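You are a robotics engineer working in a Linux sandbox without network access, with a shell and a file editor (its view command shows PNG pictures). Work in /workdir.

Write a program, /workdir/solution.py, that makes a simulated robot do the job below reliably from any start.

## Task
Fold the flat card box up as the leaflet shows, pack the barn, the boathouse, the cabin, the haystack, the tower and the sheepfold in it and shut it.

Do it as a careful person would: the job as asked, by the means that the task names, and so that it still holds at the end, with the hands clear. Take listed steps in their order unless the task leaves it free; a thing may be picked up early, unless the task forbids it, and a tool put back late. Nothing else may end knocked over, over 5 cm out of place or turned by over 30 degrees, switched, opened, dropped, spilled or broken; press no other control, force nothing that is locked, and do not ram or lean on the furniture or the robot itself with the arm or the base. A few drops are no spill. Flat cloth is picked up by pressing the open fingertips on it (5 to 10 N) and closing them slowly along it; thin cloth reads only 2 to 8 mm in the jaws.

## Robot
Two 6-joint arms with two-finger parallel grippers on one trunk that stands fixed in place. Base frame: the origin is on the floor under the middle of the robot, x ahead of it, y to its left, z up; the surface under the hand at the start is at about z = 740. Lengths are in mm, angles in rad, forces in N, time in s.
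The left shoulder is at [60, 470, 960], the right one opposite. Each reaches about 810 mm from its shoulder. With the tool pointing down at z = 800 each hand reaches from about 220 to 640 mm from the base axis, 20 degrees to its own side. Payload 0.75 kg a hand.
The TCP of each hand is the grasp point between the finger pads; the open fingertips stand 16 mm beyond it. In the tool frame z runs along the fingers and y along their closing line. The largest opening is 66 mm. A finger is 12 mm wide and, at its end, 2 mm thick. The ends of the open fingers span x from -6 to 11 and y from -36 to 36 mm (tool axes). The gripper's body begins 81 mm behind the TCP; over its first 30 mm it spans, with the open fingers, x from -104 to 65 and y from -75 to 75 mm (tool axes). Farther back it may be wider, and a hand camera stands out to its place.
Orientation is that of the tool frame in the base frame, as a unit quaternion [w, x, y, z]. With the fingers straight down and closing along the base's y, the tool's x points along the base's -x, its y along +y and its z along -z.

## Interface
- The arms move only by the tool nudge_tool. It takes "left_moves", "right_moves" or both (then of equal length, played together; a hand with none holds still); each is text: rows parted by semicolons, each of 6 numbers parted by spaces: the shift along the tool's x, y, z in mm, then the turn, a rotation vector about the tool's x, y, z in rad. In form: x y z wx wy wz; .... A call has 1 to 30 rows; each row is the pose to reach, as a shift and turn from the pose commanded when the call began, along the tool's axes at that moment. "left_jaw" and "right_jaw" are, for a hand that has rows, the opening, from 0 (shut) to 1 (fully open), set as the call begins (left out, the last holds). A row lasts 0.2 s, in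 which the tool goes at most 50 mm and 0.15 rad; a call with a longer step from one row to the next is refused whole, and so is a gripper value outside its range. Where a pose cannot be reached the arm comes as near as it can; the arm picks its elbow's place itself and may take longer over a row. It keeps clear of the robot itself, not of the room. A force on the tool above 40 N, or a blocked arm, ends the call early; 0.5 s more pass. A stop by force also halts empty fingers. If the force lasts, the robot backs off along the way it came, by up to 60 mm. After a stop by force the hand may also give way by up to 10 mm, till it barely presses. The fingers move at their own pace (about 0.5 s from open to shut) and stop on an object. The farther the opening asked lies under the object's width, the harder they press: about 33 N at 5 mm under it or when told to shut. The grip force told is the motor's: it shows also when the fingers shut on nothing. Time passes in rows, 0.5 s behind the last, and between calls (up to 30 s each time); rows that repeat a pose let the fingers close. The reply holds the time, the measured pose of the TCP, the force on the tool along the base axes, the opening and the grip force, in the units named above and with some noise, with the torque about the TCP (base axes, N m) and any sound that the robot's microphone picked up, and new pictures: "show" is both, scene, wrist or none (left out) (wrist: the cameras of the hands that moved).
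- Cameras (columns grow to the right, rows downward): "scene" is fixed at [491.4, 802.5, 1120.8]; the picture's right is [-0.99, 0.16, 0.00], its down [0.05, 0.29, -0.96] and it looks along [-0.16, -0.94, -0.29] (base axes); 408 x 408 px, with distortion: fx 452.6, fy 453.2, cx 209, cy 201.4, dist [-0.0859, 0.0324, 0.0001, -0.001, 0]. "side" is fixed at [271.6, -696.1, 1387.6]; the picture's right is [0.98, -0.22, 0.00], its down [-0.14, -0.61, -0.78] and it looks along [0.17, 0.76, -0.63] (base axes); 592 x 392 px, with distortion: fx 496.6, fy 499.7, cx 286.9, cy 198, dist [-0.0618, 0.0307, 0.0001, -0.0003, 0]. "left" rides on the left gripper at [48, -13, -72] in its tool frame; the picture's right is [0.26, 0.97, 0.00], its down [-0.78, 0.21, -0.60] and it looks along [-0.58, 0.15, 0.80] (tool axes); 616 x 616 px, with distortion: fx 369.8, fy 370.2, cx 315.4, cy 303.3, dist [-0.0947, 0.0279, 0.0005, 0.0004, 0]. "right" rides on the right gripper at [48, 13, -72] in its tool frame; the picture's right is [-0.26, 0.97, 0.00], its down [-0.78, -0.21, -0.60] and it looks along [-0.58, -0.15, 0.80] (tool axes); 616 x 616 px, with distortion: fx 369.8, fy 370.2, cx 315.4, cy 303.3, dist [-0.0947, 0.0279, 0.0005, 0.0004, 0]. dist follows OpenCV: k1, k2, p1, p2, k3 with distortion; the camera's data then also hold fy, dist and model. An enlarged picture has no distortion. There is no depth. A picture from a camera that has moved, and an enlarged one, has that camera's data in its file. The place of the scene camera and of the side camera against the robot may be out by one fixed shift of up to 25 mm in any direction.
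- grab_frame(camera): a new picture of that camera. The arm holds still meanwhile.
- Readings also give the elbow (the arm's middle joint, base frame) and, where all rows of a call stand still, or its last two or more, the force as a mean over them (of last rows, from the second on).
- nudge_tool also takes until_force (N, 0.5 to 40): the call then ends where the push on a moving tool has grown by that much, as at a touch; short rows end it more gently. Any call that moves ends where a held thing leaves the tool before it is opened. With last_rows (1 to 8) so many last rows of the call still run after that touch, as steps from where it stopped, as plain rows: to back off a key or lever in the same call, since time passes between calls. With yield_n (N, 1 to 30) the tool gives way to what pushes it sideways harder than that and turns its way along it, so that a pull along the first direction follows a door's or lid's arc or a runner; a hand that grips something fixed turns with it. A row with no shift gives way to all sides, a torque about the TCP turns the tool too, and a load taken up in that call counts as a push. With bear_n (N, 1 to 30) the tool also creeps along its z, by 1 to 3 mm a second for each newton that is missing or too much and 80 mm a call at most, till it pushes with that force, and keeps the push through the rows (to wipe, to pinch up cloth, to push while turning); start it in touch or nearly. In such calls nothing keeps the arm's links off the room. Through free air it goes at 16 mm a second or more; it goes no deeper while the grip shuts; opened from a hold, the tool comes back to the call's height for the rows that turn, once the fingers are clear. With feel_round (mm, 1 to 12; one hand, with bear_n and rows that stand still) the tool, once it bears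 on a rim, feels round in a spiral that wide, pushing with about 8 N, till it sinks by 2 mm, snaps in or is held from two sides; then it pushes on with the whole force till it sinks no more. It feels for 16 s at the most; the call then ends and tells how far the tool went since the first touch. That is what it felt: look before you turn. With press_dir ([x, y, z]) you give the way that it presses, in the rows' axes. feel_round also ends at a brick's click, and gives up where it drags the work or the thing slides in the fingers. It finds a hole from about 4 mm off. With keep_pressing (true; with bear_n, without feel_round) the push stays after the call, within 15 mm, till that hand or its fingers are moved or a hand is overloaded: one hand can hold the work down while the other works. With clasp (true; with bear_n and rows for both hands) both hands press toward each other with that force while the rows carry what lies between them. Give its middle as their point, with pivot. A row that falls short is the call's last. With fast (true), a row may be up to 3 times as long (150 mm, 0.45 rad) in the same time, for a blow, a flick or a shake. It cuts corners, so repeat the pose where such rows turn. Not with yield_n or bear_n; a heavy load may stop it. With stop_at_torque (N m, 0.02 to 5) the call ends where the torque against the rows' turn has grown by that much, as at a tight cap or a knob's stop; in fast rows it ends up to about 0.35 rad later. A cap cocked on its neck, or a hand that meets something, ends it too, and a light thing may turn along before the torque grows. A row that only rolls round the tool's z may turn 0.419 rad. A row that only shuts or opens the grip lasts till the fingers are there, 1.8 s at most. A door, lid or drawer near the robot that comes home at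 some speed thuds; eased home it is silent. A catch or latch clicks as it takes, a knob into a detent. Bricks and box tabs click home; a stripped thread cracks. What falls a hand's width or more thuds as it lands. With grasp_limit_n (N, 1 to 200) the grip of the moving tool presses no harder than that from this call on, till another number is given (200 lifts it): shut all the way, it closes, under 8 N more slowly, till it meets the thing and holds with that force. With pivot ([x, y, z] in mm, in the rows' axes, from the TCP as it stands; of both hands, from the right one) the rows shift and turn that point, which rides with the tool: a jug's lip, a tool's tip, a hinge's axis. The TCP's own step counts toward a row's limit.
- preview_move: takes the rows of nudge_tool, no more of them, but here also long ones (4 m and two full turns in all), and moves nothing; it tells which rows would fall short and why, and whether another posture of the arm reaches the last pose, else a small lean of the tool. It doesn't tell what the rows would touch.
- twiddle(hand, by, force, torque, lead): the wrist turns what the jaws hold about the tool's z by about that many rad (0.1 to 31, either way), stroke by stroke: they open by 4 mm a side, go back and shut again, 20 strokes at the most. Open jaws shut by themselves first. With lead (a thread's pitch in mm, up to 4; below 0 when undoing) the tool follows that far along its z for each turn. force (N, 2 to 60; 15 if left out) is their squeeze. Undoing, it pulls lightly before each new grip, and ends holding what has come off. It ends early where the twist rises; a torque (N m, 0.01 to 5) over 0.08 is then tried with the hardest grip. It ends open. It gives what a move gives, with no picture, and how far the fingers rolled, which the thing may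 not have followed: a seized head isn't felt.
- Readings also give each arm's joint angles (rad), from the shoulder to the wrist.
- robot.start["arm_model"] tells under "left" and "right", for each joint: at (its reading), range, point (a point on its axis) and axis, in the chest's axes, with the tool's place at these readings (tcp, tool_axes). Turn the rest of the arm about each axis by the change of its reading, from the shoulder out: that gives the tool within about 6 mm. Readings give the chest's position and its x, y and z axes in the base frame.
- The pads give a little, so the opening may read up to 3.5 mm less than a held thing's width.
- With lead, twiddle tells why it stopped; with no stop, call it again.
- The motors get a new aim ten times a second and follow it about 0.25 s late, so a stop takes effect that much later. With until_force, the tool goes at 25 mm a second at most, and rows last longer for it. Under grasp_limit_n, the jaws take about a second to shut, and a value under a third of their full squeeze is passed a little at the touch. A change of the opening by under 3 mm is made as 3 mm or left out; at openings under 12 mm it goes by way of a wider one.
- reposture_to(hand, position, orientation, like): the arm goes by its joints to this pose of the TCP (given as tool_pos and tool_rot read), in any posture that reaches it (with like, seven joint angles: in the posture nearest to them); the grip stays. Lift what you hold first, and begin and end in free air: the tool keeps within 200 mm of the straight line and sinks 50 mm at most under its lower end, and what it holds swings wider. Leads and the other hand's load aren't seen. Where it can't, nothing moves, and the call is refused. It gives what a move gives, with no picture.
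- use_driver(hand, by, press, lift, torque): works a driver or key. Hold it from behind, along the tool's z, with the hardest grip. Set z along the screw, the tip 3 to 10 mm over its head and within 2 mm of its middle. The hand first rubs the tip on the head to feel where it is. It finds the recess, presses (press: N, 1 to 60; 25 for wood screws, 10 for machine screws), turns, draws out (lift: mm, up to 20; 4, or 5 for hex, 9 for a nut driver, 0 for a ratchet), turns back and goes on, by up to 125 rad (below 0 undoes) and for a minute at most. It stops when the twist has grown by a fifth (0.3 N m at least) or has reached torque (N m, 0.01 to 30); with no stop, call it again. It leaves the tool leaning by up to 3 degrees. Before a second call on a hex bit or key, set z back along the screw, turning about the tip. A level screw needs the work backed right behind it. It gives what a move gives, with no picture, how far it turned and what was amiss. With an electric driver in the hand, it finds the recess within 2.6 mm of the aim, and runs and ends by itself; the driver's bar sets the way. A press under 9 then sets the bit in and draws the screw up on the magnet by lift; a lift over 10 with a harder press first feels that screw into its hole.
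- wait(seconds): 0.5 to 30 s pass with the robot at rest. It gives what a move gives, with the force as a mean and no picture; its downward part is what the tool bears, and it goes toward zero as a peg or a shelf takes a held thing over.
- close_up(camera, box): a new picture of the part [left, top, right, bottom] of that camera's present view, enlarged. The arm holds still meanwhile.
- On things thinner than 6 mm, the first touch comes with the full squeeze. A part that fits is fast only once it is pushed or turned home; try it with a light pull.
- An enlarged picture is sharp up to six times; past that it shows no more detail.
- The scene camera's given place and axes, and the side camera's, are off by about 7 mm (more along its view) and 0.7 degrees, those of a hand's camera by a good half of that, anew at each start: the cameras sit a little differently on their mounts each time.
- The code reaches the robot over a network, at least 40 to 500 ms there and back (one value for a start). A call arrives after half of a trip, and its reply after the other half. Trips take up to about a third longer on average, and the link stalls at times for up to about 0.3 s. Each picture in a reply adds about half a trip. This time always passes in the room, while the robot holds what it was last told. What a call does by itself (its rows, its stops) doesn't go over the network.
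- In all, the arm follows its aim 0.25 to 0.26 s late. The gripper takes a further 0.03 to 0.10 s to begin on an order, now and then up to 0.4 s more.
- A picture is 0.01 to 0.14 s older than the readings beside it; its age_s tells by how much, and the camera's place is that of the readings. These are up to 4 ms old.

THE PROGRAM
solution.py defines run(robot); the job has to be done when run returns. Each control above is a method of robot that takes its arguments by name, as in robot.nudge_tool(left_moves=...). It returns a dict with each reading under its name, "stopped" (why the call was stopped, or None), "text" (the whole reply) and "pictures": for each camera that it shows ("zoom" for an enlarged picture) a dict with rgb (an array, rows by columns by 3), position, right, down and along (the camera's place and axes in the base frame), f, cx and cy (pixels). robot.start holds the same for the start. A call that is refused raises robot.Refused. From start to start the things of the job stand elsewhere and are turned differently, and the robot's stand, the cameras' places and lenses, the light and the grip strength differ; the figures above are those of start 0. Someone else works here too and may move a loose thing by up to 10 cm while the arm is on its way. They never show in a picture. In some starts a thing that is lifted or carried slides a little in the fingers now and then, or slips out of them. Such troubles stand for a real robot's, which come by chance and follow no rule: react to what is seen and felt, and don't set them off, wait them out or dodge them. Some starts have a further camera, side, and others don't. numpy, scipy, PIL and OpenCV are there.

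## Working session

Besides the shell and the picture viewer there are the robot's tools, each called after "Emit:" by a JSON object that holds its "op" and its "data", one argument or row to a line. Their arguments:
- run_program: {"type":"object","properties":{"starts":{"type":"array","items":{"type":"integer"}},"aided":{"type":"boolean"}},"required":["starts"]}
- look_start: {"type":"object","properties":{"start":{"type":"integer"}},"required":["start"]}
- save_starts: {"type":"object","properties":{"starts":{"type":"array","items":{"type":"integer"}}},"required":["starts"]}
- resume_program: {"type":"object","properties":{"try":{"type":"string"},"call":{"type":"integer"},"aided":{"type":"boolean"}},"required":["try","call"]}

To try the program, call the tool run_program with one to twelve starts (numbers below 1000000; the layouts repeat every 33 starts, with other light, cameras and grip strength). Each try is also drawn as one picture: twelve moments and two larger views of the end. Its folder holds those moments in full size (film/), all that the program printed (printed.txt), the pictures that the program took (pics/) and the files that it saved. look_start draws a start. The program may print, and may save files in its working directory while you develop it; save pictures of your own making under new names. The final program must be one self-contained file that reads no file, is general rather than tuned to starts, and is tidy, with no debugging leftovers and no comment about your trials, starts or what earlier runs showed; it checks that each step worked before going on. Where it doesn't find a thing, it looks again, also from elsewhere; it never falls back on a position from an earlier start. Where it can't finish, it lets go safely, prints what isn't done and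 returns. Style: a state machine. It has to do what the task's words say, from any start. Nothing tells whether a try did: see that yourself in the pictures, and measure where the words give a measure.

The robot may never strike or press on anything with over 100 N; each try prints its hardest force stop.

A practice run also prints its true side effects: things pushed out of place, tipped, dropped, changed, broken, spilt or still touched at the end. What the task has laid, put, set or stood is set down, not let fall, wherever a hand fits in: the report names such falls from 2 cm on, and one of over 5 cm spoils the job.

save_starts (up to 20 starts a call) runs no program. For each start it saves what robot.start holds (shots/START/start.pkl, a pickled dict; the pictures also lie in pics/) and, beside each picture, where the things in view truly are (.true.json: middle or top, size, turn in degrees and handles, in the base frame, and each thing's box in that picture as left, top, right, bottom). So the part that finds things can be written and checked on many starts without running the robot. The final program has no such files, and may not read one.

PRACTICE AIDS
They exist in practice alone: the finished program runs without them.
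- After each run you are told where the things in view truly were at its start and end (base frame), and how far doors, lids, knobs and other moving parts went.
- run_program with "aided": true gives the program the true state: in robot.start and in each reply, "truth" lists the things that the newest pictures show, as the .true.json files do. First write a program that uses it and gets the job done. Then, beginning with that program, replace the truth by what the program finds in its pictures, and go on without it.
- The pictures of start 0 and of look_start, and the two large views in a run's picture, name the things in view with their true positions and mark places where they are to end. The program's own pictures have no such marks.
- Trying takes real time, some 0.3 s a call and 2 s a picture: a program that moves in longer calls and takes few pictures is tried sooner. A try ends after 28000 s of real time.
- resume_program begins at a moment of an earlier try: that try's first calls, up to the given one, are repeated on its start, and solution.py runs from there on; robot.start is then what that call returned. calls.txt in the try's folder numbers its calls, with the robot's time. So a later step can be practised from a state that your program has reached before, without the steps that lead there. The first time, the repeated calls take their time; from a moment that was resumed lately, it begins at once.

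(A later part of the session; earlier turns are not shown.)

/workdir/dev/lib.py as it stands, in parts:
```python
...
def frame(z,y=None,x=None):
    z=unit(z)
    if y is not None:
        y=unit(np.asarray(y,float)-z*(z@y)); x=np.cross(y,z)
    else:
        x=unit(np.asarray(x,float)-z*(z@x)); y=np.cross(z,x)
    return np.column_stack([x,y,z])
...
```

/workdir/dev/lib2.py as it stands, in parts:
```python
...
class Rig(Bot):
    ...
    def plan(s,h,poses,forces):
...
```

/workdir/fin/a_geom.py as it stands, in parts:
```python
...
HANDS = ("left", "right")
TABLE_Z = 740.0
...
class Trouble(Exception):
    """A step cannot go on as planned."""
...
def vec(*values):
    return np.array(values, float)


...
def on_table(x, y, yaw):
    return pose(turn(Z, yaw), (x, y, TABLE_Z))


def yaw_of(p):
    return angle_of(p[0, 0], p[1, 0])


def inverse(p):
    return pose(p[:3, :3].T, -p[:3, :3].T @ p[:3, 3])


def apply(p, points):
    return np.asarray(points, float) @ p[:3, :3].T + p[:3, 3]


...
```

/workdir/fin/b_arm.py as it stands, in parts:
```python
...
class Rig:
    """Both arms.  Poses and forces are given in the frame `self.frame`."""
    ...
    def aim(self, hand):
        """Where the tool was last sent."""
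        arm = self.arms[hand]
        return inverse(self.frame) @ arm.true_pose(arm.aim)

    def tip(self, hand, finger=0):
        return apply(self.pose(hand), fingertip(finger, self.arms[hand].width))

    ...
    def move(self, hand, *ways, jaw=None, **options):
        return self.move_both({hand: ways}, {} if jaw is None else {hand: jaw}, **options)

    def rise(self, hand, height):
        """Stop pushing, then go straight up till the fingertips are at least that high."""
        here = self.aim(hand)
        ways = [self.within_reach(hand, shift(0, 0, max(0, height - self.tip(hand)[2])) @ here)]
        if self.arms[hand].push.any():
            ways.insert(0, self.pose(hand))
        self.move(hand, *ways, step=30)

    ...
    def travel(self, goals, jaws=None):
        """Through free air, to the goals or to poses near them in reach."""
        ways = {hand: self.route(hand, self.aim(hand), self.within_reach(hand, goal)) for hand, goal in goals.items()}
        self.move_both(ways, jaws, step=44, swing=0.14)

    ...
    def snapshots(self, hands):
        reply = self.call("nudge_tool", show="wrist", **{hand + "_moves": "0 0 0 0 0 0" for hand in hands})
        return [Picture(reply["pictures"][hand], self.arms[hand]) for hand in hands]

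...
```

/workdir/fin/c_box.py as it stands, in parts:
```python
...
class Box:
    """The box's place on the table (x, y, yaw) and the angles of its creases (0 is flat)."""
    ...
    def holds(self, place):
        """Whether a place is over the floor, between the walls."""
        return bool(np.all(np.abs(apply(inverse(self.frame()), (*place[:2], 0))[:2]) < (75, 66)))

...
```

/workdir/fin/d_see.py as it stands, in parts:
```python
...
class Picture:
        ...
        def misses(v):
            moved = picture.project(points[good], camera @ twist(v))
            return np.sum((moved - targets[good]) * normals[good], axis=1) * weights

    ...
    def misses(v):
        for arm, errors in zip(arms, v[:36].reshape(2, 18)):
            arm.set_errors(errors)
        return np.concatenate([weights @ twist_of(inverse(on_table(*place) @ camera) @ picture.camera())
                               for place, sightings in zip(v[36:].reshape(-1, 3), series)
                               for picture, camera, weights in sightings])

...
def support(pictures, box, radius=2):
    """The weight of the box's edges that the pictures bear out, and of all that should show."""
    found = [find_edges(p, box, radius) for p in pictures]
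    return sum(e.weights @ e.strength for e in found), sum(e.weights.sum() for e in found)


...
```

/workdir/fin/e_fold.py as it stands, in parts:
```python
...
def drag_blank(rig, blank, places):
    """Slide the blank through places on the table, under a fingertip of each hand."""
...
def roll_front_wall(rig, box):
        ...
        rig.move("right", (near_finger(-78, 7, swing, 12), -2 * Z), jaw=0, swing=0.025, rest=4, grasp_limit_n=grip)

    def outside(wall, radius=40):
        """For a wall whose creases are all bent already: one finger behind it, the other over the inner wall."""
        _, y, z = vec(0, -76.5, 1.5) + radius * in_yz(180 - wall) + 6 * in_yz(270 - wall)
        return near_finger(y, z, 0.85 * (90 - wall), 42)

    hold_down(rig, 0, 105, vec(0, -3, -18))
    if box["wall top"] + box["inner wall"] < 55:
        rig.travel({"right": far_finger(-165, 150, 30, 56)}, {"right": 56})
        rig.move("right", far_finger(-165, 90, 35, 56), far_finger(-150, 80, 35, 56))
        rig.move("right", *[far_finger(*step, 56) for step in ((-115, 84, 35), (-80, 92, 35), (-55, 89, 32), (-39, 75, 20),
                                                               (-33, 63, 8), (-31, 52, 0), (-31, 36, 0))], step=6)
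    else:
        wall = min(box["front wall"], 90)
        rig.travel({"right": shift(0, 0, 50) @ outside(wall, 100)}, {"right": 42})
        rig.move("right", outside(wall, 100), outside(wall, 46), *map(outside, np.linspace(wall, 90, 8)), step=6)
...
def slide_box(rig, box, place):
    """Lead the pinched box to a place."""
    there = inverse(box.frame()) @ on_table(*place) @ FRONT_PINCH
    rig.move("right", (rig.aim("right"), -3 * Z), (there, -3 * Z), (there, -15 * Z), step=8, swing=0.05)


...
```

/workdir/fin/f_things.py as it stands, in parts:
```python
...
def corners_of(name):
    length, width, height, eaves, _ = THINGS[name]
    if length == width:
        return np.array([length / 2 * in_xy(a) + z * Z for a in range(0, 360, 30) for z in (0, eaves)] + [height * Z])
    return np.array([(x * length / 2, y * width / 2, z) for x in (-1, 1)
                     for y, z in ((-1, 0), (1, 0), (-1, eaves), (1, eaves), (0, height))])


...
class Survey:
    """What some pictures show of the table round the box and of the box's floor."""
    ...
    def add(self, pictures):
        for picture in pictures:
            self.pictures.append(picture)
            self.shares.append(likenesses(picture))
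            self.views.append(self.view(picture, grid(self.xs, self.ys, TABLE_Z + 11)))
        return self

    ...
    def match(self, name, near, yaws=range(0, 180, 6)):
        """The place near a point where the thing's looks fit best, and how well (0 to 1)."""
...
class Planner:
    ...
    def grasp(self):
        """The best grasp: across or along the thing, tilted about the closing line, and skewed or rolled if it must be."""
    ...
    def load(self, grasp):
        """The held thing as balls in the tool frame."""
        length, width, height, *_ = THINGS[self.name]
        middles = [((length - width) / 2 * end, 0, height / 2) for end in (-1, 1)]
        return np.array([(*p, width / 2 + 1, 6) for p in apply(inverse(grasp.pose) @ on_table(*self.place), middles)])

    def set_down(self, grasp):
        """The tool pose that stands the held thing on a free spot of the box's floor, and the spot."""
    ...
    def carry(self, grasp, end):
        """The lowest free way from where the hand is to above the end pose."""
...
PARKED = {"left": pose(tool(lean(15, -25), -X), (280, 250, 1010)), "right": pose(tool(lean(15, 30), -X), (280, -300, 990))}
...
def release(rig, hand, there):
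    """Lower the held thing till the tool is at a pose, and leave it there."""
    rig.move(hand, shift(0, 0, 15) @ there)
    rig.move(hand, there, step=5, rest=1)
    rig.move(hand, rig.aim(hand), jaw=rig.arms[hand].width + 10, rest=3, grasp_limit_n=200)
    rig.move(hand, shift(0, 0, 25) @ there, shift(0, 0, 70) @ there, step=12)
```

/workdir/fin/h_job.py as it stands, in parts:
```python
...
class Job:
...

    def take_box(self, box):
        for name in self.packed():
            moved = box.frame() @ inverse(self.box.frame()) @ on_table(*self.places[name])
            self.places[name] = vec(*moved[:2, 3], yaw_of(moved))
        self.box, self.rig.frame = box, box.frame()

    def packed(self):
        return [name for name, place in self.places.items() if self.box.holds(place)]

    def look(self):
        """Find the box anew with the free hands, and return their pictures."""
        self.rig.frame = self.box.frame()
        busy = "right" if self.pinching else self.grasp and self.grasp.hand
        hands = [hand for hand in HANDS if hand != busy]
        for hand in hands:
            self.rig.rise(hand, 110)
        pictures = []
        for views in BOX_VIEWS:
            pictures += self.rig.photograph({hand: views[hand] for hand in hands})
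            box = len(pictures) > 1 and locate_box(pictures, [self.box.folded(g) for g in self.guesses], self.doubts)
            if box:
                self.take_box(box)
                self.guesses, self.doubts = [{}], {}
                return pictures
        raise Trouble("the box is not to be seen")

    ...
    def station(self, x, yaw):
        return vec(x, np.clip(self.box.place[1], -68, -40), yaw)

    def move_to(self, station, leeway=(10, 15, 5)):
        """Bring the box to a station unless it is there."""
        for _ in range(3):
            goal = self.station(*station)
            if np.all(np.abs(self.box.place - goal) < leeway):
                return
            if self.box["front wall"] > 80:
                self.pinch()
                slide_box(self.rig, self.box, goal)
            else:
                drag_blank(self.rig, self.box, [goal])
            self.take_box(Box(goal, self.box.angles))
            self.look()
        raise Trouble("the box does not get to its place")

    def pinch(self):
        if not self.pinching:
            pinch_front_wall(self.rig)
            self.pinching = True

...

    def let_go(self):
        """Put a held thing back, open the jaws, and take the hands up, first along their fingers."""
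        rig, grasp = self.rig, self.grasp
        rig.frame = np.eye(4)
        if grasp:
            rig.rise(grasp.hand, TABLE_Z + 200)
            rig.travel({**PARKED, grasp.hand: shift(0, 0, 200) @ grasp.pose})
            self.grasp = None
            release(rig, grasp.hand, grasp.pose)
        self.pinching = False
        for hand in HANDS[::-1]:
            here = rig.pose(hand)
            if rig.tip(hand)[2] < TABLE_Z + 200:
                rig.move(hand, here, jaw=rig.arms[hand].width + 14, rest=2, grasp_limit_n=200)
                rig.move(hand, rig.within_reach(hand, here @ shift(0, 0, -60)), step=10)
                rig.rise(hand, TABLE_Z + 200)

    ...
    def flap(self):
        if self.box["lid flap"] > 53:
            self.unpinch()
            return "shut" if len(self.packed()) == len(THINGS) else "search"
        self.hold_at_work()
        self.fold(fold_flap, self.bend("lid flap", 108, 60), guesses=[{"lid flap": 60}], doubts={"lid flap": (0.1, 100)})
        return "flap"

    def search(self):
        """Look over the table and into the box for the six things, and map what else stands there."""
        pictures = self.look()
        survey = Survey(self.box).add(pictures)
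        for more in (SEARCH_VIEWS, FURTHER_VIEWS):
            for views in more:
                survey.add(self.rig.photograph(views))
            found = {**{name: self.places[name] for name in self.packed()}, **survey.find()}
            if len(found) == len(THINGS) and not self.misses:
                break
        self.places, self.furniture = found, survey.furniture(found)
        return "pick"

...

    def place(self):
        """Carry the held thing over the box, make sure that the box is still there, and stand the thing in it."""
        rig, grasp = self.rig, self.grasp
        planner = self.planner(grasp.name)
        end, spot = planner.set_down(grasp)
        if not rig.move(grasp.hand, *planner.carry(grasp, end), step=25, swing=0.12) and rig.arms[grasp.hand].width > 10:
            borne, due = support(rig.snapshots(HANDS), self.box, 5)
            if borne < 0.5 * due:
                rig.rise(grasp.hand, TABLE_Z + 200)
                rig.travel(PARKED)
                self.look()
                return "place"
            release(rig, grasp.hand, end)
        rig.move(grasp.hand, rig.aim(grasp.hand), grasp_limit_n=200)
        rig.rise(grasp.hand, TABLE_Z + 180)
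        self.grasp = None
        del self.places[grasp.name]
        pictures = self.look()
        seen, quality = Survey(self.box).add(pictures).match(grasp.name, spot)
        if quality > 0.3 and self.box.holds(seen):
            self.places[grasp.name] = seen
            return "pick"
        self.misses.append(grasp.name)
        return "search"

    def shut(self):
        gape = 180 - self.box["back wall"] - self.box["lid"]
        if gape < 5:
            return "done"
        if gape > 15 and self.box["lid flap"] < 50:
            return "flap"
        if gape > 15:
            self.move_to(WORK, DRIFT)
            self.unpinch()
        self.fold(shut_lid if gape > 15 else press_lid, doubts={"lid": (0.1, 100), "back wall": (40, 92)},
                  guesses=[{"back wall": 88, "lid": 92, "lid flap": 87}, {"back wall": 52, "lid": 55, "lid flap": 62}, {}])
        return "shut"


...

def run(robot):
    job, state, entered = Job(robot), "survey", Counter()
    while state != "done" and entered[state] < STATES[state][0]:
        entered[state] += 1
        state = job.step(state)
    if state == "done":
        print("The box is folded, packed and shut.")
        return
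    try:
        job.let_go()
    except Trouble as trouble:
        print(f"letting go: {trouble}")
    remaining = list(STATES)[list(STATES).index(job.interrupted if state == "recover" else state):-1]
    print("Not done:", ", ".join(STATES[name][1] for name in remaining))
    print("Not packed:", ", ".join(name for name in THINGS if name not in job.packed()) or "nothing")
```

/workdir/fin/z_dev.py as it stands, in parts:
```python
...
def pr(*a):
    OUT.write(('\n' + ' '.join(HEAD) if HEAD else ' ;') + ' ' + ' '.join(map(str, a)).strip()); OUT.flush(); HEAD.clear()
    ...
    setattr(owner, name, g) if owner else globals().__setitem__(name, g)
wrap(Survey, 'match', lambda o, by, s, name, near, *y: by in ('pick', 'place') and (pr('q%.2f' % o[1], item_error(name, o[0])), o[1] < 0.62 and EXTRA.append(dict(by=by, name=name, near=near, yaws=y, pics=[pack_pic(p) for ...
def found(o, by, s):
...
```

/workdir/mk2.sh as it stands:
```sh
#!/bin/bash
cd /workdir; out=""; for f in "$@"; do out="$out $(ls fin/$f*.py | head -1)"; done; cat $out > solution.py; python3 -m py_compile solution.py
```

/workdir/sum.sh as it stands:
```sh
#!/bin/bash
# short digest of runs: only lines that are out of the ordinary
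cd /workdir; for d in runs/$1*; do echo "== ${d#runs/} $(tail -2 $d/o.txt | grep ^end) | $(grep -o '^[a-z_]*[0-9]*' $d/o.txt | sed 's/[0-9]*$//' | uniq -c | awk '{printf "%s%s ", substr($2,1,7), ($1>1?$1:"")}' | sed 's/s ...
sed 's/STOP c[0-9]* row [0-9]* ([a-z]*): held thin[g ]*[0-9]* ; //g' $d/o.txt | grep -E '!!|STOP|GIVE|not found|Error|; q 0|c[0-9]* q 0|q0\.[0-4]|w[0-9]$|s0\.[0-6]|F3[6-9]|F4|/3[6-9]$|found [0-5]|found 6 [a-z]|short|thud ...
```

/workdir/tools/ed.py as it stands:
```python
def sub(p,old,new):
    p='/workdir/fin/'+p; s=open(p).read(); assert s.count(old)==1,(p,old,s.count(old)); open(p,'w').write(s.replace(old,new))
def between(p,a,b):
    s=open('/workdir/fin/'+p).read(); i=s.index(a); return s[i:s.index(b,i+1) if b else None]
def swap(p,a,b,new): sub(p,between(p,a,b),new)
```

Emit:
{"op": "run_program", "data": {
  "starts": [58,44,66,61,50,40],
  "aided": true
}}

```text
start 58: the program ran to its end; ended at 1113 s after 447 calls; force stops 0; side effects: none; picture: runs/071_start58/film.png
truly, at the start (base frame, mm): flat card box middle [289.0, 12.0, 741.0], turned 34.0 degrees; barn middle [551.0, 33.0, 752.0], turned 67.0 degrees; flat card box inside top [288.0, 14.0, 743.0], turned 34.0 degrees; boathouse middle [567.0, 245.0, 752.0], turned -176.0 degrees; cabin middle [620.0, -179.0, 751.0], turned 134.0 degrees; haystack middle [414.0, 186.0, 752.0], turned -169.0 degrees; tower middle [477.0, 52.0, 751.0], turned 146.0 degrees; sheepfold middle [513.0, -74.0, 748.0], turned 144.0 degrees; flat card box wall top middle [360.0, -95.0, 741.0], turned to -0.0 degrees (shut 90.0, open 0.0); flat card box inner wall middle [375.0, -118.0, 741.0], turned to -0.0 degrees (shut 90.0, open 0.0); flat card box front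 wall middle [345.0, -72.0, 741.0], turned to -0.0 degrees (shut 90.0, open 0.0); flat card box left front ear middle [257.0, -132.0, 741.0], turned to -0.0 degrees (shut 90.0, open 0.0); flat card box right back ear middle [321.0, 155.0, 741.0], turned to 0.0 degrees (shut 90.0, open 0.0); flat card box right lid wing middle [258.0, 232.0, 741.0], turned to 0.0 degrees (shut 90.0, open 0.0); flat card box right front ear middle [434.0, -15.0, 741.0], turned to -0.0 degrees (shut 90.0, open 0.0); flat card box left side middle [200.0, -46.0, 741.0], turned to 0.0 degrees (shut 90.0, open 0.0)
truly, at the end (base frame, mm): flat card box middle [379.0, -49.0, 741.0], turned 2.0 degrees; barn middle [345.0, -32.0, 755.0], turned -38.0 degrees; flat card box inside top [379.0, -47.0, 743.0], turned 2.0 degrees; boathouse middle [379.0, -15.0, 755.0], turned -177.0 degrees; cabin middle [419.0, -19.0, 754.0], turned 120.0 degrees; haystack middle [380.0, -71.0, 755.0], turned -104.0 degrees; tower middle [336.0, -66.0, 754.0], turned 58.0 degrees; sheepfold middle [423.0, -71.0, 751.0], turned 179.0 degrees; flat card box wall top middle [381.0, -123.0, 790.0], turned to 92.7 degrees (shut 90.0, open 0.0); flat card box lid flap middle [381.0, -114.0, 770.0], turned to 86.8 degrees (shut 90.0, open 0.0); flat card box front wall middle [381.0, -126.0, 766.0], turned to 89.4 degrees (shut 90.0, open 0.0); flat card box inner wall middle [381.0, -119.0, 766.0], turned to 86.4 degrees (shut 90.0, open 0.0); flat card box left front ear middle [329.0, -124.0, 766.0], turned to 89.6 degrees (shut 90.0, open 0.0); flat card box lid middle [378.0, -42.0, 790.0], turned to 92.8 degrees (shut 90.0, open 0.0); flat card box right front ear middle [433.0, -121.0, 766.0], turned to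 89.6 degrees (shut 90.0, open 0.0); flat card box back wall middle [376.0, 29.0, 766.0], turned to 87.4 degrees (shut 90.0, open 0.0)
truly, parts that move: flat card box wall top turns from 90 (shut) to 0 (open) degrees: -0 at the start, -0 to 98.3 on the way, 92.7 at the end; flat card box inner wall turns from 90 (shut) to 0 (open) degrees: -0 at the start, -0 to 110.5 on the way, 86.4 at the end; flat card box front wall turns from 90 (shut) to 0 (open) degrees: -0 at the start, -0.5 to 90.5 on the way, 89.4 at the end; flat card box left front ear turns from 90 (shut) to 0 (open) degrees: -0 at the start, -74.2 to 146.9 on the way, 89.6 at the end; flat card box right back ear turns from 90 (shut) to 0 (open) degrees: 0 at the start, -78.8 to 157.4 on the way, 89.4 at the end; flat card box right lid wing turns from 90 (shut) to 0 (open) degrees: 0 at the start, 0 to 154.1 on the way, 91.2 at the end; flat card box right front ear turns from 90 (shut) to 0 (open) degrees: -0 at the start, -78.8 to 144.4 on the way, 89.6 at the end; flat card box left side turns from 90 (shut) to 0 (open) degrees: 0 at the start, 0 to 159.5 on the way, 90 at the end

start 44: the program ran to its end; ended at 1002 s after 455 calls; force stops 0; side effects: none; picture: runs/071_start44/film.png
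truly, at the start (base frame, mm): flat card box middle [415.0, -219.0, 741.0], turned 26.0 degrees; barn middle [478.0, 9.0, 752.0], turned -23.0 degrees; flat card box inside top [415.0, -218.0, 743.0], turned 26.0 degrees; boathouse middle [559.0, 49.0, 752.0], turned -120.0 degrees; cabin middle [443.0, 104.0, 751.0], turned -34.0 degrees; haystack middle [571.0, -49.0, 752.0], turned 80.0 degrees; tower middle [612.0, -276.0, 751.0], turned -8.0 degrees; sheepfold middle [614.0, -109.0, 748.0], turned -81.0 degrees; flat card box back wall middle [370.0, -129.0, 741.0], turned to -0.0 degrees (shut 90.0, open 0.0); flat card box left side middle [320.0, -267.0, 741.0], turned to -0.0 degrees (shut 90.0, open 0.0); flat card box left back ear middle [276.0, -176.0, 741.0], turned to 0.0 degrees (shut 90.0, open 0.0); flat card box front wall middle [460.0, -310.0, 741.0], turned to -0.0 degrees (shut 90.0, open 0.0); flat card box right side middle [511.0, -172.0, 741.0], turned to -0.0 degrees (shut 90.0, open 0.0); flat card box left front ear middle [366.0, -358.0, 741.0], turned to -0.0 degrees (shut 90.0, open 0.0); flat card box right back ear middle [466.0, -82.0, 741.0], turned to 0.0 degrees (shut 90.0, open 0.0); flat card box lid middle [328.0, -43.0, 741.0], turned to 0.0 degrees (shut 90.0, open 0.0)
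truly, at the end (base frame, mm): flat card box middle [382.0, -78.0, 741.0], turned -1.0 degrees; barn middle [333.0, -44.0, 755.0], turned -57.0 degrees; flat card box inside top [382.0, -76.0, 743.0], turned -1.0 degrees; boathouse middle [338.0, -98.0, 755.0], turned -149.0 degrees; cabin middle [377.0, -44.0, 754.0], turned 65.0 degrees; haystack middle [424.0, -50.0, 755.0], turned 79.0 degrees; tower middle [381.0, -100.0, 754.0], turned -10.0 degrees; sheepfold middle [425.0, -102.0, 751.0], turned -112.0 degrees; flat card box wall top middle [381.0, -151.0, 790.0], turned to 92.6 degrees (shut 90.0, open 0.0); flat card box lid flap middle [381.0, -143.0, 769.0], turned to 86.6 degrees (shut 90.0, open 0.0); flat card box front wall middle [381.0, -154.0, 766.0], turned to 89.4 degrees (shut 90.0, open 0.0); flat card box inner wall middle [381.0, -147.0, 766.0], turned to 86.5 degrees (shut 90.0, open 0.0); flat card box left front ear middle [329.0, -150.0, 766.0], turned to 89.6 degrees (shut 90.0, open 0.0); flat card box lid middle [382.0, -70.0, 790.0], turned to 93.0 degrees (shut 90.0, open 0.0); flat card box right front ear middle [433.0, -152.0, 766.0], turned to 89.6 degrees (shut 90.0, open 0.0); flat card box back wall middle [383.0, 0.0, 766.0], turned to 87.5 degrees (shut 90.0, open 0.0)
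truly, parts that move: flat card box back wall turns from 90 (shut) to 0 (open) degrees: -0 at the start, -0.8 to 90.5 on the way, 87.5 at the end; flat card box left side turns from 90 (shut) to 0 (open) degrees: -0 at the start, -0 to 159.9 on the way, 90 at the end; flat card box left back ear turns from 90 (shut) to 0 (open) degrees: 0 at the start, -75.4 to 160.8 on the way, 89.4 at the end; flat card box front wall turns from 90 (shut) to 0 (open) degrees: -0 at the start, -0.4 to 90.5 on the way, 89.4 at the end; flat card box right side turns from 90 (shut) to 0 (open) degrees: -0 at the start, -0 to 161.2 on the way, 90.3 at the end; flat card box left front ear turns from 90 (shut) to 0 (open) degrees: -0 at the start, -75.4 to 146.1 on the way, 89.6 at the end; flat card box right back ear turns from 90 (shut) to 0 (open) degrees: 0 at the start, -78.9 to 152.8 on the way, 89.4 at the end; flat card box lid turns from 90 (shut) to 0 (open) degrees: 0 at the start, -4 to 93 on the way, 93 at the end

start 66: the program ran to its end; ended at 1023 s after 462 calls; force stops 0; side effects: none; picture: runs/071_start66/film.png
truly, at the start (base frame, mm): flat card box middle [306.0, -4.0, 741.0], turned 26.0 degrees; barn middle [461.0, 165.0, 752.0], turned 174.0 degrees; flat card box inside top [305.0, -3.0, 743.0], turned 26.0 degrees; boathouse middle [525.0, -130.0, 752.0], turned 114.0 degrees; cabin middle [565.0, 200.0, 751.0], turned 87.0 degrees; haystack middle [512.0, 82.0, 752.0], turned 174.0 degrees; tower middle [565.0, -45.0, 751.0], turned 71.0 degrees; sheepfold middle [441.0, -287.0, 748.0], turned 175.0 degrees; flat card box inner wall middle [375.0, -144.0, 741.0], turned to -0.0 degrees (shut 90.0, open 0.0); flat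 card box wall top middle [363.0, -120.0, 741.0], turned to -0.0 degrees (shut 90.0, open 0.0); flat card box front wall middle [351.0, -95.0, 741.0], turned to -0.0 degrees (shut 90.0, open 0.0); flat card box right front ear middle [446.0, -49.0, 741.0], turned to -0.0 degrees (shut 90.0, open 0.0); flat card box left front ear middle [256.0, -143.0, 741.0], turned to -0.0 degrees (shut 90.0, open 0.0); flat card box right side middle [401.0, 43.0, 741.0], turned to -0.0 degrees (shut 90.0, open 0.0); flat card box left side middle [211.0, -51.0, 741.0], turned to -0.0 degrees (shut 90.0, open 0.0); flat card box back wall middle [261.0, 87.0, 741.0], turned to -0.0 degrees (shut 90.0, open 0.0)
truly, at the end (base frame, mm): flat card box middle [378.0, -51.0, 741.0], turned -1.0 degrees; barn middle [340.0, -21.0, 755.0], turned 70.0 degrees; flat card box inside top [379.0, -50.0, 743.0], turned -1.0 degrees; boathouse middle [376.0, -75.0, 755.0], turned 96.0 degrees; cabin middle [378.0, -24.0, 754.0], turned 84.0 degrees; haystack middle [332.0, -71.0, 755.0], turned 174.0 degrees; tower middle [419.0, -26.0, 754.0], turned 61.0 degrees; sheepfold middle [422.0, -77.0, 751.0], turned -125.0 degrees; flat card box wall top middle [377.0, -125.0, 790.0], turned to 92.9 degrees (shut 90.0, open 0.0); flat card box front wall middle [377.0, -128.0, 766.0], turned to 89.4 degrees (shut 90.0, open 0.0); flat card box left front ear middle [325.0, -124.0, 766.0], turned to 89.6 degrees (shut 90.0, open 0.0); flat card box inner wall middle [377.0, -121.0, 766.0], turned to 86.3 degrees (shut 90.0, open 0.0); flat card box lid flap middle [377.0, -117.0, 767.0], turned to 85.9 degrees (shut 90.0, open 0.0); flat card box lid middle [379.0, -44.0, 789.0], turned to 93.8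 degrees (shut 90.0, open 0.0); flat card box right front ear middle [429.0, -126.0, 766.0], turned to 89.6 degrees (shut 90.0, open 0.0); flat card box back wall middle [380.0, 26.0, 766.0], turned to 87.5 degrees (shut 90.0, open 0.0)
truly, parts that move: flat card box inner wall turns from 90 (shut) to 0 (open) degrees: -0 at the start, -0 to 108.8 on the way, 86.3 at the end; flat card box wall top turns from 90 (shut) to 0 (open) degrees: -0 at the start, -0 to 98.3 on the way, 92.9 at the end; flat card box front wall turns from 90 (shut) to 0 (open) degrees: -0 at the start, -0.6 to 90.5 on the way, 89.4 at the end; flat card box right front ear turns from 90 (shut) to 0 (open) degrees: -0 at the start, -78.1 to 147 on the way, 89.6 at the end; flat card box left front ear turns from 90 (shut) to 0 (open) degrees: -0 at the start, -74.9 to 144 on the way, 89.6 at the end; flat card box right side turns from 90 (shut) to 0 (open) degrees: -0 at the start, -0 to 160.7 on the way, 90.3 at the end; flat card box left side turns from 90 (shut) to 0 (open) degrees: -0 at the start, -0 to 159.7 on the way, 90 at the end; flat card box back wall turns from 90 (shut) to 0 (open) degrees: -0 at the start, -0.9 to 90.5 on the way, 87.5 at the end

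start 61: the program ran to its end; ended at 1103 s after 455 calls; force stops 0; side effects: none; picture: runs/071_start61/film.png
truly, at the start (base frame, mm): flat card box middle [356.0, -119.0, 741.0], turned -1.0 degrees; barn middle [564.0, 125.0, 752.0], turned -138.0 degrees; flat card box inside top [356.0, -117.0, 743.0], turned -1.0 degrees; boathouse middle [590.0, 22.0, 752.0], turned -141.0 degrees; cabin middle [711.0, 216.0, 751.0], turned -10.0 degrees; haystack middle [604.0, -64.0, 752.0], turned -137.0 degrees; tower middle [569.0, -186.0, 751.0], turned -129.0 degrees; sheepfold middle [534.0, 3.0, 748.0], turned -71.0 degrees; flat card box lid flap middle [362.0, 170.0, 741.0], turned to 0.0 degrees (shut 90.0, open 0.0); flat card box lid middle [360.0, 78.0, 741.0], turned to 0.0 degrees (shut 90.0, open 0.0); flat card box left lid wing middle [264.0, 84.0, 741.0], turned to 0.0 degrees (shut 90.0, open 0.0); flat card box left side middle [250.0, -117.0, 741.0], turned to -0.0 degrees (shut 90.0, open 0.0); flat card box front wall middle [354.0, -220.0, 741.0], turned to -0.0 degrees (shut 90.0, open 0.0); flat card box back wall middle [358.0, -18.0, 741.0], turned to -0.0 degrees (shut 90.0, open 0.0); flat card box wall top middle [353.0, -248.0, 741.0], turned to -0.0 degrees (shut 90.0, open 0.0); flat card box right side middle [462.0, -121.0, 741.0], turned to -0.0 degrees (shut 90.0, open 0.0)
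truly, at the end (base frame, mm): flat card box middle [374.0, -72.0, 741.0], turned 0.0 degrees; barn middle [375.0, -37.0, 755.0], turned -121.0 degrees; flat card box inside top [374.0, -70.0, 743.0], turned 0.0 degrees; boathouse middle [331.0, -40.0, 755.0], turned 143.0 degrees; cabin middle [328.0, -77.0, 754.0], turned -113.0 degrees; haystack middle [416.0, -98.0, 755.0], turned 162.0 degrees; tower middle [371.0, -98.0, 754.0], turned -131.0 degrees; sheepfold middle [417.0, -44.0, 751.0], turned -86.0 degrees; flat card box wall top middle [374.0, -145.0, 790.0], turned to 91.9 degrees (shut 90.0, open 0.0); flat card box lid flap middle [374.0, -137.0, 769.0], turned to 86.6 degrees (shut 90.0, open 0.0); flat card box front wall middle [374.0, -149.0, 766.0], turned to 89.4 degrees (shut 90.0, open 0.0); flat card box inner wall middle [374.0, -142.0, 766.0], turned to 87.3 degrees (shut 90.0, open 0.0); flat card box left front ear middle [322.0, -146.0, 766.0], turned to 89.6 degrees (shut 90.0, open 0.0); flat card box lid middle [374.0, -65.0, 790.0], turned to 93.1 degrees (shut 90.0, open 0.0); flat card box right front ear middle [426.0, -145.0, 766.0], turned to 89.6 degrees (shut 90.0, open 0.0); flat card box back wall middle [374.0, 6.0, 766.0], turned to 87.5 degrees (shut 90.0, open 0.0)
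truly, parts that move: flat card box lid flap turns from 90 (shut) to 0 (open) degrees: 0 at the start, -9.1 to 107.7 on the way, 86.6 at the end; flat card box lid turns from 90 (shut) to 0 (open) degrees: 0 at the start, -3.8 to 93.1 on the way, 93.1 at the end; flat card box left lid wing turns from 90 (shut) to 0 (open) degrees: 0 at the start, 0 to 157.5 on the way, 93.6 at the end; flat card box left side turns from 90 (shut) to 0 (open) degrees: -0 at the start, -0 to 158.9 on the way, 90 at the end; flat card box front wall turns from 90 (shut) to 0 (open) degrees: -0 at the start, -0.5 to 90.5 on the way, 89.4 at the end; flat card box back wall turns from 90 (shut) to 0 (open) degrees: -0 at the start, -0.1 to 90.5 on the way, 87.5 at the end; flat card box wall top turns from 90 (shut) to 0 (open) degrees: -0 at the start, -0 to 98.3 on the way, 91.9 at the end; flat card box right side turns from 90 (shut) to 0 (open) degrees: -0 at the start, -0 to 160.7 on the way, 89.8 at the end

start 50: the program ran to its end; ended at 1279 s after 530 calls; force stops 0; side effects: none; picture: runs/071_start50/film.png
truly, at the start (base frame, mm): flat card box middle [396.0, -165.0, 741.0], turned 28.0 degrees; barn middle [563.0, -101.0, 752.0], turned -91.0 degrees; flat card box inside top [396.0, -163.0, 743.0], turned 28.0 degrees; boathouse middle [557.0, -19.0, 752.0], turned 169.0 degrees; cabin middle [472.0, 94.0, 751.0], turned -131.0 degrees; haystack middle [578.0, 141.0, 752.0], turned -179.0 degrees; tower middle [623.0, -176.0, 751.0], turned -81.0 degrees; sheepfold middle [632.0, -330.0, 748.0], turned 152.0 degrees; flat card box right lid wing middle [387.0, 57.0, 741.0], turned to 0.0 degrees (shut 90.0, open 0.0); flat card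 box lid middle [304.0, 9.0, 741.0], turned to -0.0 degrees (shut 90.0, open 0.0); flat card box lid flap middle [261.0, 90.0, 741.0], turned to 0.0 degrees (shut 90.0, open 0.0); flat card box inner wall middle [470.0, -303.0, 741.0], turned to 0.0 degrees (shut 90.0, open 0.0); flat card box wall top middle [457.0, -279.0, 741.0], turned to -0.0 degrees (shut 90.0, open 0.0); flat card box right back ear middle [443.0, -26.0, 741.0], turned to 0.0 degrees (shut 90.0, open 0.0); flat card box back wall middle [349.0, -75.0, 741.0], turned to -0.0 degrees (shut 90.0, open 0.0); flat card box front wall middle [444.0, -254.0, 741.0], turned to -0.0 degrees (shut 90.0, open 0.0)
truly, at the end (base frame, mm): flat card box middle [383.0, -73.0, 741.0], turned 1.0 degrees; barn middle [425.0, -43.0, 755.0], turned -67.0 degrees; flat card box inside top [383.0, -71.0, 743.0], turned 1.0 degrees; boathouse middle [421.0, -96.0, 755.0], turned 91.0 degrees; cabin middle [337.0, -77.0, 754.0], turned -113.0 degrees; haystack middle [334.0, -38.0, 755.0], turned 164.0 degrees; tower middle [380.0, -44.0, 754.0], turned -48.0 degrees; sheepfold middle [383.0, -96.0, 751.0], turned 155.0 degrees; flat card box wall top middle [384.0, -146.0, 790.0], turned to 92.8 degrees (shut 90.0, open 0.0); flat card box lid flap middle [383.0, -138.0, 769.0], turned to 86.6 degrees (shut 90.0, open 0.0); flat card box front wall middle [384.0, -149.0, 766.0], turned to 89.4 degrees (shut 90.0, open 0.0); flat card box left front ear middle [331.0, -147.0, 766.0], turned to 89.6 degrees (shut 90.0, open 0.0); flat card box inner wall middle [383.0, -142.0, 766.0], turned to 86.3 degrees (shut 90.0, open 0.0); flat card box lid middle [383.0, -65.0, 790.0], turned to 93.0 degrees (shut 90.0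, open 0.0); flat card box right front ear middle [436.0, -145.0, 766.0], turned to 89.6 degrees (shut 90.0, open 0.0); flat card box back wall middle [382.0, 5.0, 766.0], turned to 87.4 degrees (shut 90.0, open 0.0)
truly, parts that move: flat card box right lid wing turns from 90 (shut) to 0 (open) degrees: 0 at the start, 0 to 159.8 on the way, 91.8 at the end; flat card box lid turns from 90 (shut) to 0 (open) degrees: -0 at the start, -2.7 to 93 on the way, 93 at the end; flat card box lid flap turns from 90 (shut) to 0 (open) degrees: 0 at the start, -11.3 to 110.6 on the way, 86.6 at the end; flat card box inner wall turns from 90 (shut) to 0 (open) degrees: 0 at the start, 0 to 109.1 on the way, 86.3 at the end; flat card box wall top turns from 90 (shut) to 0 (open) degrees: -0 at the start, -0 to 98.3 on the way, 92.8 at the end; flat card box right back ear turns from 90 (shut) to 0 (open) degrees: 0 at the start, -78.1 to 155.2 on the way, 89.4 at the end; flat card box back wall turns from 90 (shut) to 0 (open) degrees: -0 at the start, -0.2 to 90.6 on the way, 87.4 at the end; flat card box front wall turns from 90 (shut) to 0 (open) degrees: -0 at the start, -0.5 to 90.5 on the way, 89.4 at the end

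start 40: the program ran to its end; ended at 1082 s after 423 calls; force stops 0; side effects: none; picture: runs/071_start40/film.png
truly, at the start (base frame, mm): flat card box middle [285.0, -17.0, 741.0], turned -5.0 degrees; barn middle [497.0, 32.0, 752.0], turned 27.0 degrees; flat card box inside top [285.0, -16.0, 743.0], turned -5.0 degrees; boathouse middle [493.0, 155.0, 752.0], turned 167.0 degrees; cabin middle [557.0, -229.0, 751.0], turned 50.0 degrees; haystack middle [506.0, -140.0, 752.0], turned -98.0 degrees; tower middle [409.0, -296.0, 751.0], turned 42.0 degrees; sheepfold middle [580.0, -77.0, 748.0], turned -57.0 degrees; flat card box back wall middle [294.0, 84.0, 741.0], turned to -0.0 degrees (shut 90.0, open 0.0); flat card box right back ear middle [400.0, 73.0, 741.0], turned to 0.0 degrees (shut 90.0, open 0.0); flat card box lid middle [303.0, 179.0, 741.0], turned to -0.0 degrees (shut 90.0, open 0.0); flat card box right lid wing middle [399.0, 173.0, 741.0], turned to 0.0 degrees (shut 90.0, open 0.0); flat card box right side middle [390.0, -27.0, 741.0], turned to -0.0 degrees (shut 90.0, open 0.0); flat card box left back ear middle [189.0, 93.0, 741.0], turned to 0.0 degrees (shut 90.0, open 0.0); flat card box right front ear middle [381.0, -129.0, 741.0], turned to -0.0 degrees (shut 90.0, open 0.0); flat card box left lid wing middle [208.0, 191.0, 741.0], turned to 0.0 degrees (shut 90.0, open 0.0)
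truly, at the end (base frame, mm): flat card box middle [377.0, -54.0, 741.0], turned -1.0 degrees; barn middle [329.0, -75.0, 755.0], turned -48.0 degrees; flat card box inside top [377.0, -52.0, 743.0], turned -1.0 degrees; boathouse middle [403.0, -77.0, 755.0], turned -91.0 degrees; cabin middle [373.0, -81.0, 754.0], turned 50.0 degrees; haystack middle [372.0, -31.0, 755.0], turned -94.0 degrees; tower middle [327.0, -26.0, 754.0], turned -17.0 degrees; sheepfold middle [418.0, -23.0, 751.0], turned -55.0 degrees; flat card box wall top middle [376.0, -127.0, 790.0], turned to 92.6 degrees (shut 90.0, open 0.0); flat card box front wall middle [376.0, -131.0, 766.0], turned to 89.4 degrees (shut 90.0, open 0.0); flat card box inner wall middle [376.0, -124.0, 766.0], turned to 86.6 degrees (shut 90.0, open 0.0); flat card box lid flap middle [376.0, -119.0, 767.0], turned to 85.8 degrees (shut 90.0, open 0.0); flat card box left front ear middle [324.0, -127.0, 766.0], turned to 89.6 degrees (shut 90.0, open 0.0); flat card box lid middle [377.0, -47.0, 789.0], turned to 93.9 degrees (shut 90.0, open 0.0); flat card box right front ear middle [428.0, -128.0, 766.0], turned to 89.6 degrees (shut 90.0, open 0.0); flat card box back wall middle [378.0, 24.0, 766.0], turned to 87.5 degrees (shut 90.0, open 0.0)
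truly, parts that move: flat card box back wall turns from 90 (shut) to 0 (open) degrees: -0 at the start, -0.5 to 90.5 on the way, 87.5 at the end; flat card box right back ear turns from 90 (shut) to 0 (open) degrees: 0 at the start, -78.1 to 152.7 on the way, 89.4 at the end; flat card box lid turns from 90 (shut) to 0 (open) degrees: -0 at the start, -4.8 to 93.9 on the way, 93.9 at the end; flat card box right lid wing turns from 90 (shut) to 0 (open) degrees: 0 at the start, 0 to 161 on the way, 94.2 at the end; flat card box right side turns from 90 (shut) to 0 (open) degrees: -0 at the start, -0 to 160.7 on the way, 90 at the end; flat card box left back ear turns from 90 (shut) to 0 (open) degrees: 0 at the start, -74.5 to 158.8 on the way, 89.6 at the end; flat card box right front ear turns from 90 (shut) to 0 (open) degrees: -0 at the start, -78.1 to 145.8 on the way, 89.6 at the end; flat card box left lid wing turns from 90 (shut) to 0 (open) degrees: 0 at the start, 0 to 152.8 on the way, 90.7 at the end
```

```bash
cd /workdir; ./sum.sh 071 200 12; awk 'NR%6==0' /tmp/mem.log | cut -c1-70 | head -12
```

```text
== 071_start40 end done c423 t1081 cpu 48 | measure sides2 front_e2 front_w roll_ov back_ea2 back_wa wings2 flap2 search PPPPPPshut end 
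== 071_start44 end done c455 t1001 cpu 49 | measure sides2 front_e2 front_w roll_ov back_ea2 back_wa wings2 flap2 search PPPPPPshut end 
== 071_start50 end done c530 t1278 cpu 88 | measure sides2 recover sides recover sides front_e2 front_w roll_ov back_ea2 back_wa wings2 flap2 search Ppick search PPPPPshut end 
sides2 c65 !! sides: the box does not get to its place 1804 1707 ; box [341 -70   4] [-0.5  1.6 -0.1]  F25/34
sides3 c99 !! sides: the box does not get to its place 1804 1707 ; box [339 -70   3]
pick2 c388 grasp haystack l c2 t-16 o44 [582 133] ; q0.00
== 071_start58 end done c447 t1112 cpu 50 | measure sides2 front_e2 front_w roll_ov back_ea2 back_wa wings2 flap2 search PPPPPPshut end 
== 071_start61 end done c455 t1102 cpu 50 | measure sides2 front_e2 front_w roll_ov back_ea2 back_wa wings3 flap2 search PPPPPPshut end 
== 071_start66 end done c462 t1023 cpu 50 | measure sides2 recover sides front_e2 front_w roll_ov back_ea2 back_wa wings2 flap2 search PPPPPPshut end 
sides2 c64 !! sides: the box does not get to its place 1804 1707 ; box [340 -44   2]
```

```bash
cd /workdir && cat /tmp/mem.log | tail -3; ps aux | grep -c mem.log; for s in 50 66; do sed -n 2,10p runs/071_start$s/o.txt | cut -c1-170; done; grep -h "^sides2" runs/071_start{58,44,61,40}/o.txt | cut -c1-80; sed -n 66,78p runs/071_start50/calls.txt | cut -c1-250; ls runs/071_start50/pics | sed -n 1,200p | awk 'NR%2==0' | sed -n 24,44p | tr '\n' ' '
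```

```text
bash: line 33: setsid: command not found
1
survey1 c0 box [ 397 -170   27]
measure1 c13 box [412 -84  16]
sides1 c29 box [400 -68  11]  LS 93= LFE -41= LBE -39= F32/29
sides2 c65 !! sides: the box does not get to its place 1804 1707 ; box [341 -70   4] [-0.5  1.6 -0.1]  F25/34
recover1 c95 box [341 -70   4] [-0.5  1.8  0. ]
sides3 c99 !! sides: the box does not get to its place 1804 1707 ; box [339 -70   3]
recover2 c129 box [339 -70   3]
sides4 c133 box [341 -72   2]  RS 95 RFE -44= RBE -43
front_ears1 c170 box [378 -68   1]  RS 86 RFE 87=
survey1 c0 box [305  -7  27]
measure1 c12 box [380 -36  12]
sides1 c28 box [387 -39  10]  LS 94= LFE -42= LBE -40=
sides2 c64 !! sides: the box does not get to its place 1804 1707 ; box [340 -44   2]
recover1 c94 box [340 -44   2]
sides3 c98 box [340 -44   1]  RS 95 RFE -44= RBE -44
front_ears1 c125 box [374 -45   1]  RS 85 RFE 88=
front_ears2 c151 box [374 -45   1]  LFE 86=
front_wall1 c167 box [375 -46   1]  FW 41/50 WT 38/31 IW 12/2
sides2 c64 box [340 -40   2]  RS 96 RFE -45= RBE -44
sides2 c75 box [334 -70   1]  RS 96 RFE -45= RBE -44
sides2 c54 box [343 -72   2]  RS 95 RFE -44= RBE -43
sides2 c54 box [340 -43   0]  RS 95 RFE -44= RBE -43
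66 175.7 s nudge_tool
67 177.8 s nudge_tool
68 180.0 s nudge_tool
69 183.6 s nudge_tool
70 185.2 s nudge_tool
71 188.1 s nudge_tool
72 189.1 s nudge_tool
73 189.9 s nudge_tool
74 193.5 s nudge_tool
75 194.4 s nudge_tool
76 198.2 s nudge_tool
77 200.2 s nudge_tool
78 202.3 s nudge_tool
040_right.png 055_left.png 055_right.png 087_left.png 087_right.png 100_left.png 100_right.png 112_left.png 112_right.png 124_left.png 124_right.png 128_left.png 128_right.png 140_left.png 140_right.png 151_left.png 151_right.png 162_left.png 162_right.png 166_left.png 166_right.png 
```

```bash
cd /workdir/tools && python3 - <<'E'
from ed import *
swap('h_job.py','    def take_box','    def look(self','''    def take_box(self, box):
        for name, place in self.places.items():
            if self.box.holds(place):
                moved = box.frame() @ inverse(self.box.frame()) @ on_table(*place)
                self.places[name] = vec(*moved[:2, 3], yaw_of(moved))
        self.box, self.rig.frame = box, box.frame()

    def packed(self):
        """The things that are in the box, out of the way of the lid's wings and flap."""
        def stowed(name, place):
            x, y, _ = apply(inverse(self.box.frame()) @ on_table(*place), corners_of(name)).T
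            return np.abs(x).max() < 74 and y.min() > -61 and y.max() < 73

        return [name for name, place in self.places.items() if stowed(name, place)]

''')
swap('h_job.py','    def move_to(self','    def pinch(self','''    def move_to(self, station, leeway=(10, 15, 5)):
        """Bring the box to a station unless it is there.  It trails the hands, so each attempt aims further beyond."""
        for attempt in range(1, 5):
            goal = self.station(*station)
            if np.all(np.abs(self.box.place - goal) < leeway):
                return
            beyond = goal + attempt * np.clip((goal - self.box.place) / 2, (-4, -4, -1), (4, 4, 1))
            if self.box["front wall"] > 80:
                self.pinch()
                slide_box(self.rig, self.box, beyond)
            else:
                drag_blank(self.rig, self.box, [beyond])
            self.take_box(Box(goal, self.box.angles))
            self.look()
        raise Trouble("the box does not get to its place")

''')
sub('e_fold.py','box["inner wall"] < 55:','box["inner wall"] < 62:')
swap('h_job.py','''        del self.places[grasp.name]
        pictures = self.look()''','    def shut(self','''        del self.places[grasp.name]
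        survey = Survey(self.box, self.look())
        spots = {**{name: self.places[name] for name in self.packed()}, grasp.name: spot}
        fits = {name: survey.match(name, near) for name, near in spots.items()}
        seen = {name: place for name, (place, quality) in fits.items() if quality > 0.3}
        self.places.update(seen)
        if grasp.name not in self.packed():
            self.misses.append(grasp.name)
        return "pick" if len(seen) == len(spots) else "search"

''')
sub('h_job.py','''        survey = Survey(self.box, self.look())
        spots''','''        pictures = self.look()
        survey = Survey(self.box).add(pictures)
        spots''')
sub('z_dev.py',"by in ('pick', 'place') and (pr(","(by == 'pick' or by == '<dictcomp>' and (o[1] < 0.5 or name not in JOB.places)) and (pr(name[:3] * (name in JOB.places and by != 'pick'), ")
sub('z_dev.py',"o[1] < 0.62 and","o[1] < 0.45 and")
E
cd .. && python3 --version && ./mk2.sh a_ b_ c_ d_ e_ f_ h_ z_ && python3 tools/dry2.py 19 | cut -c1-150 | head -8; grep -h -E "^(pick|place)" runs/071_start*/o.txt | awk '{print}' | grep -o "grasp [a-z]* [lr] c[0-9]*" | awk '{print $4}' | sort | uniq -c | sort -k2.2n | tr '\n' ' '
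```

```text
Python 3.13.15
survey      t  11 -jump -12@410 hands 65@410 plate 168@410 q5 50@410 room 88@410 street 187@410 table 213@410
lay_out     t  26 -jump -7@857 hands 74@865 plate 96@859 q5 27@862 room 99@866 street 190@862 table 24@866
measure     t  66 -jump -11@410 hands 50@410 plate 50@410 q5 13@410 room 35@410 street 125@410 table 75@410
sides       t 152 -jump -10@410 hands 0@914 plate 7@909 q5 28@879 room 22@877 street 255@410 table -24@877
sides       t 257 -jump -11@857 hands 0@914 plate 41@880 q5 23@1674 room 33@906 street 236@906 table -9@877
sides       t 257 
front_ears  t 323 -jump -11@875 hands 59@410 plate 84@859 q5 25@862 room 62@955 street 189@862 table 5@1674
front_ears  t 366 -jump -11@875 hands 15@961 plate 14@956 q5 28@1674 room 59@956 street 127@961 table 5@1674
      1 c11       1 c14       1 c16       1 c17       1 c6       2 c3       2 c5       2 c8       3 c2       4 c10       4 c9       5 c0       5 c1       5 c4 
```

```bash
cd /workdir/tools && python3 - <<'E'
from ed import *
swap('h_job.py','    def place(self','    def shut(self','''    def place(self):
        """Carry the held thing over the box, make sure that the box is still there, and stand the thing in it."""
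        rig, grasp = self.rig, self.grasp
        planner = self.planner(grasp.name)
        end, spot = planner.set_down(grasp)
        rig.move(grasp.hand, *planner.carry(grasp, end), step=25, swing=0.12, rest=2)
        held = rig.arms[grasp.hand].width > 10
        if held:
            borne, due = support(rig.snapshots(HANDS), self.box, 5)
            if borne < 0.5 * due:
                rig.rise(grasp.hand, TABLE_Z + 200)
                rig.travel(PARKED)
                self.look()
                return "place"
            release(rig, grasp.hand, end)
        rig.move(grasp.hand, rig.aim(grasp.hand), grasp_limit_n=200)
        self.grasp = None
        del self.places[grasp.name]
        rig.rise(grasp.hand, TABLE_Z + 180)
        if held and self.contents_seen({grasp.name: spot}):
            return "pick"
        self.misses.append(grasp.name)
        return "search"

''')
sub('h_job.py','''    def let_go(self):''','''    def contents_seen(self, added):
        """Look whether the packed things, and those just added at their spots, are in the box."""
        pictures = self.look()
        survey = Survey(self.box).add(pictures)
        spots = {**{name: self.places[name] for name in self.packed()}, **added}
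        fits = {name: survey.match(name, spot) for name, spot in spots.items()}
        seen = {name: place for name, (place, quality) in fits.items() if quality > 0.3}
        self.places.update(seen)
        return len(seen) == len(spots)

    def let_go(self):''')
sub('z_dev.py',"by == '<dictcomp>'","by == 'contents_seen'")
sub('z_dev.py',"def run(robot):\n","""def drop_in_carry(plan):
    '''dev test: open the jaws part way through the n-th carry'''
    count = [0]; move = Rig.move
    def m(s, hand, *ways, **k):
        if sys._getframe(1).f_code.co_name == 'place' and len(ways) > 5:
            count[0] += 1
            if count[0] in plan:
                i = plan[count[0]]; move(s, hand, *ways[:i], **k); pr('DROP', s.tip(hand)); move(s, hand, s.aim(hand), jaw=50, rest=3); move(s, hand, s.aim(hand), jaw=0, rest=3); ways = ways[i:]
        return move(s, hand, *ways, **k)
    Rig.move = m
def run(robot):
""")
E
cd .. && cat > fin/g1.py <<'E'
def HOOK(job):
    s = zlib.crc32(job.rig.robot.start['pictures']['left']['rgb'].tobytes()); r = np.random.default_rng(s)
    drop_in_carry({int(r.integers(1, 3)): int(r.integers(1, 9)), int(r.integers(4, 7)): int(r.integers(9, 15))})
E
./mk2.sh a_ b_ c_ d_ e_ f_ h_ z_ g1 && python3 - <<'E'
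import pickle,numpy as np
L=pickle.load(open('/workdir/tools/lay.pkl','rb'))
for n in range(33):
    b=L[n]['flat card box']; T=[L[n][k]['centre'][:2] for k in ('barn','boathouse','cabin','haystack','tower','sheepfold') if k in L[n]]
    print(n,*np.round(b['centre'][:2]).astype(int),round(b['yaw']),'far',int(max(t[0] for t in T)),'y',int(min(t[1] for t in T)),int(max(t[1] for t in T)),end=' | ' if n%3<2 else '\n')
E
```

```text
0 306 -4 26 far 565 y -287 200 | 1 283 -18 -8 far 570 y -297 182 | 2 300 -103 27 far 511 y -269 115
3 288 -17 29 far 574 y -225 199 | 4 279 -96 -22 far 563 y -277 61 | 5 289 58 -13 far 567 y -152 186
6 333 -61 27 far 585 y -265 170 | 7 285 -17 -5 far 580 y -296 155 | 8 335 -37 7 far 583 y -224 193
9 298 -15 39 far 580 y -94 222 | 10 289 -104 7 far 588 y -212 161 | 11 415 -219 26 far 614 y -276 104
12 383 -34 3 far 581 y -300 204 | 13 349 -4 -11 far 594 y -194 254 | 14 310 17 33 far 564 y -177 215
15 325 -50 -18 far 559 y -193 172 | 16 313 -130 6 far 564 y -328 207 | 17 396 -165 28 far 632 y -330 141
18 341 11 32 far 602 y -300 196 | 19 369 -51 2 far 578 y -312 189 | 20 358 -140 21 far 591 y -268 159
21 279 45 -16 far 582 y -176 205 | 22 297 130 -21 far 587 y -211 309 | 23 281 -33 0 far 536 y -232 159
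24 282 -93 -4 far 581 y -196 105 | 25 289 12 34 far 620 y -179 245 | 26 336 44 3 far 575 y -174 195
27 322 -15 10 far 557 y -156 305 | 28 356 -119 -1 far 712 y -186 216 | 29 279 4 21 far 537 y -164 208
30 301 20 38 far 549 y -304 166 | 31 326 25 21 far 590 y -334 129 | 32 285 -104 0 far 558 y -255 131
```

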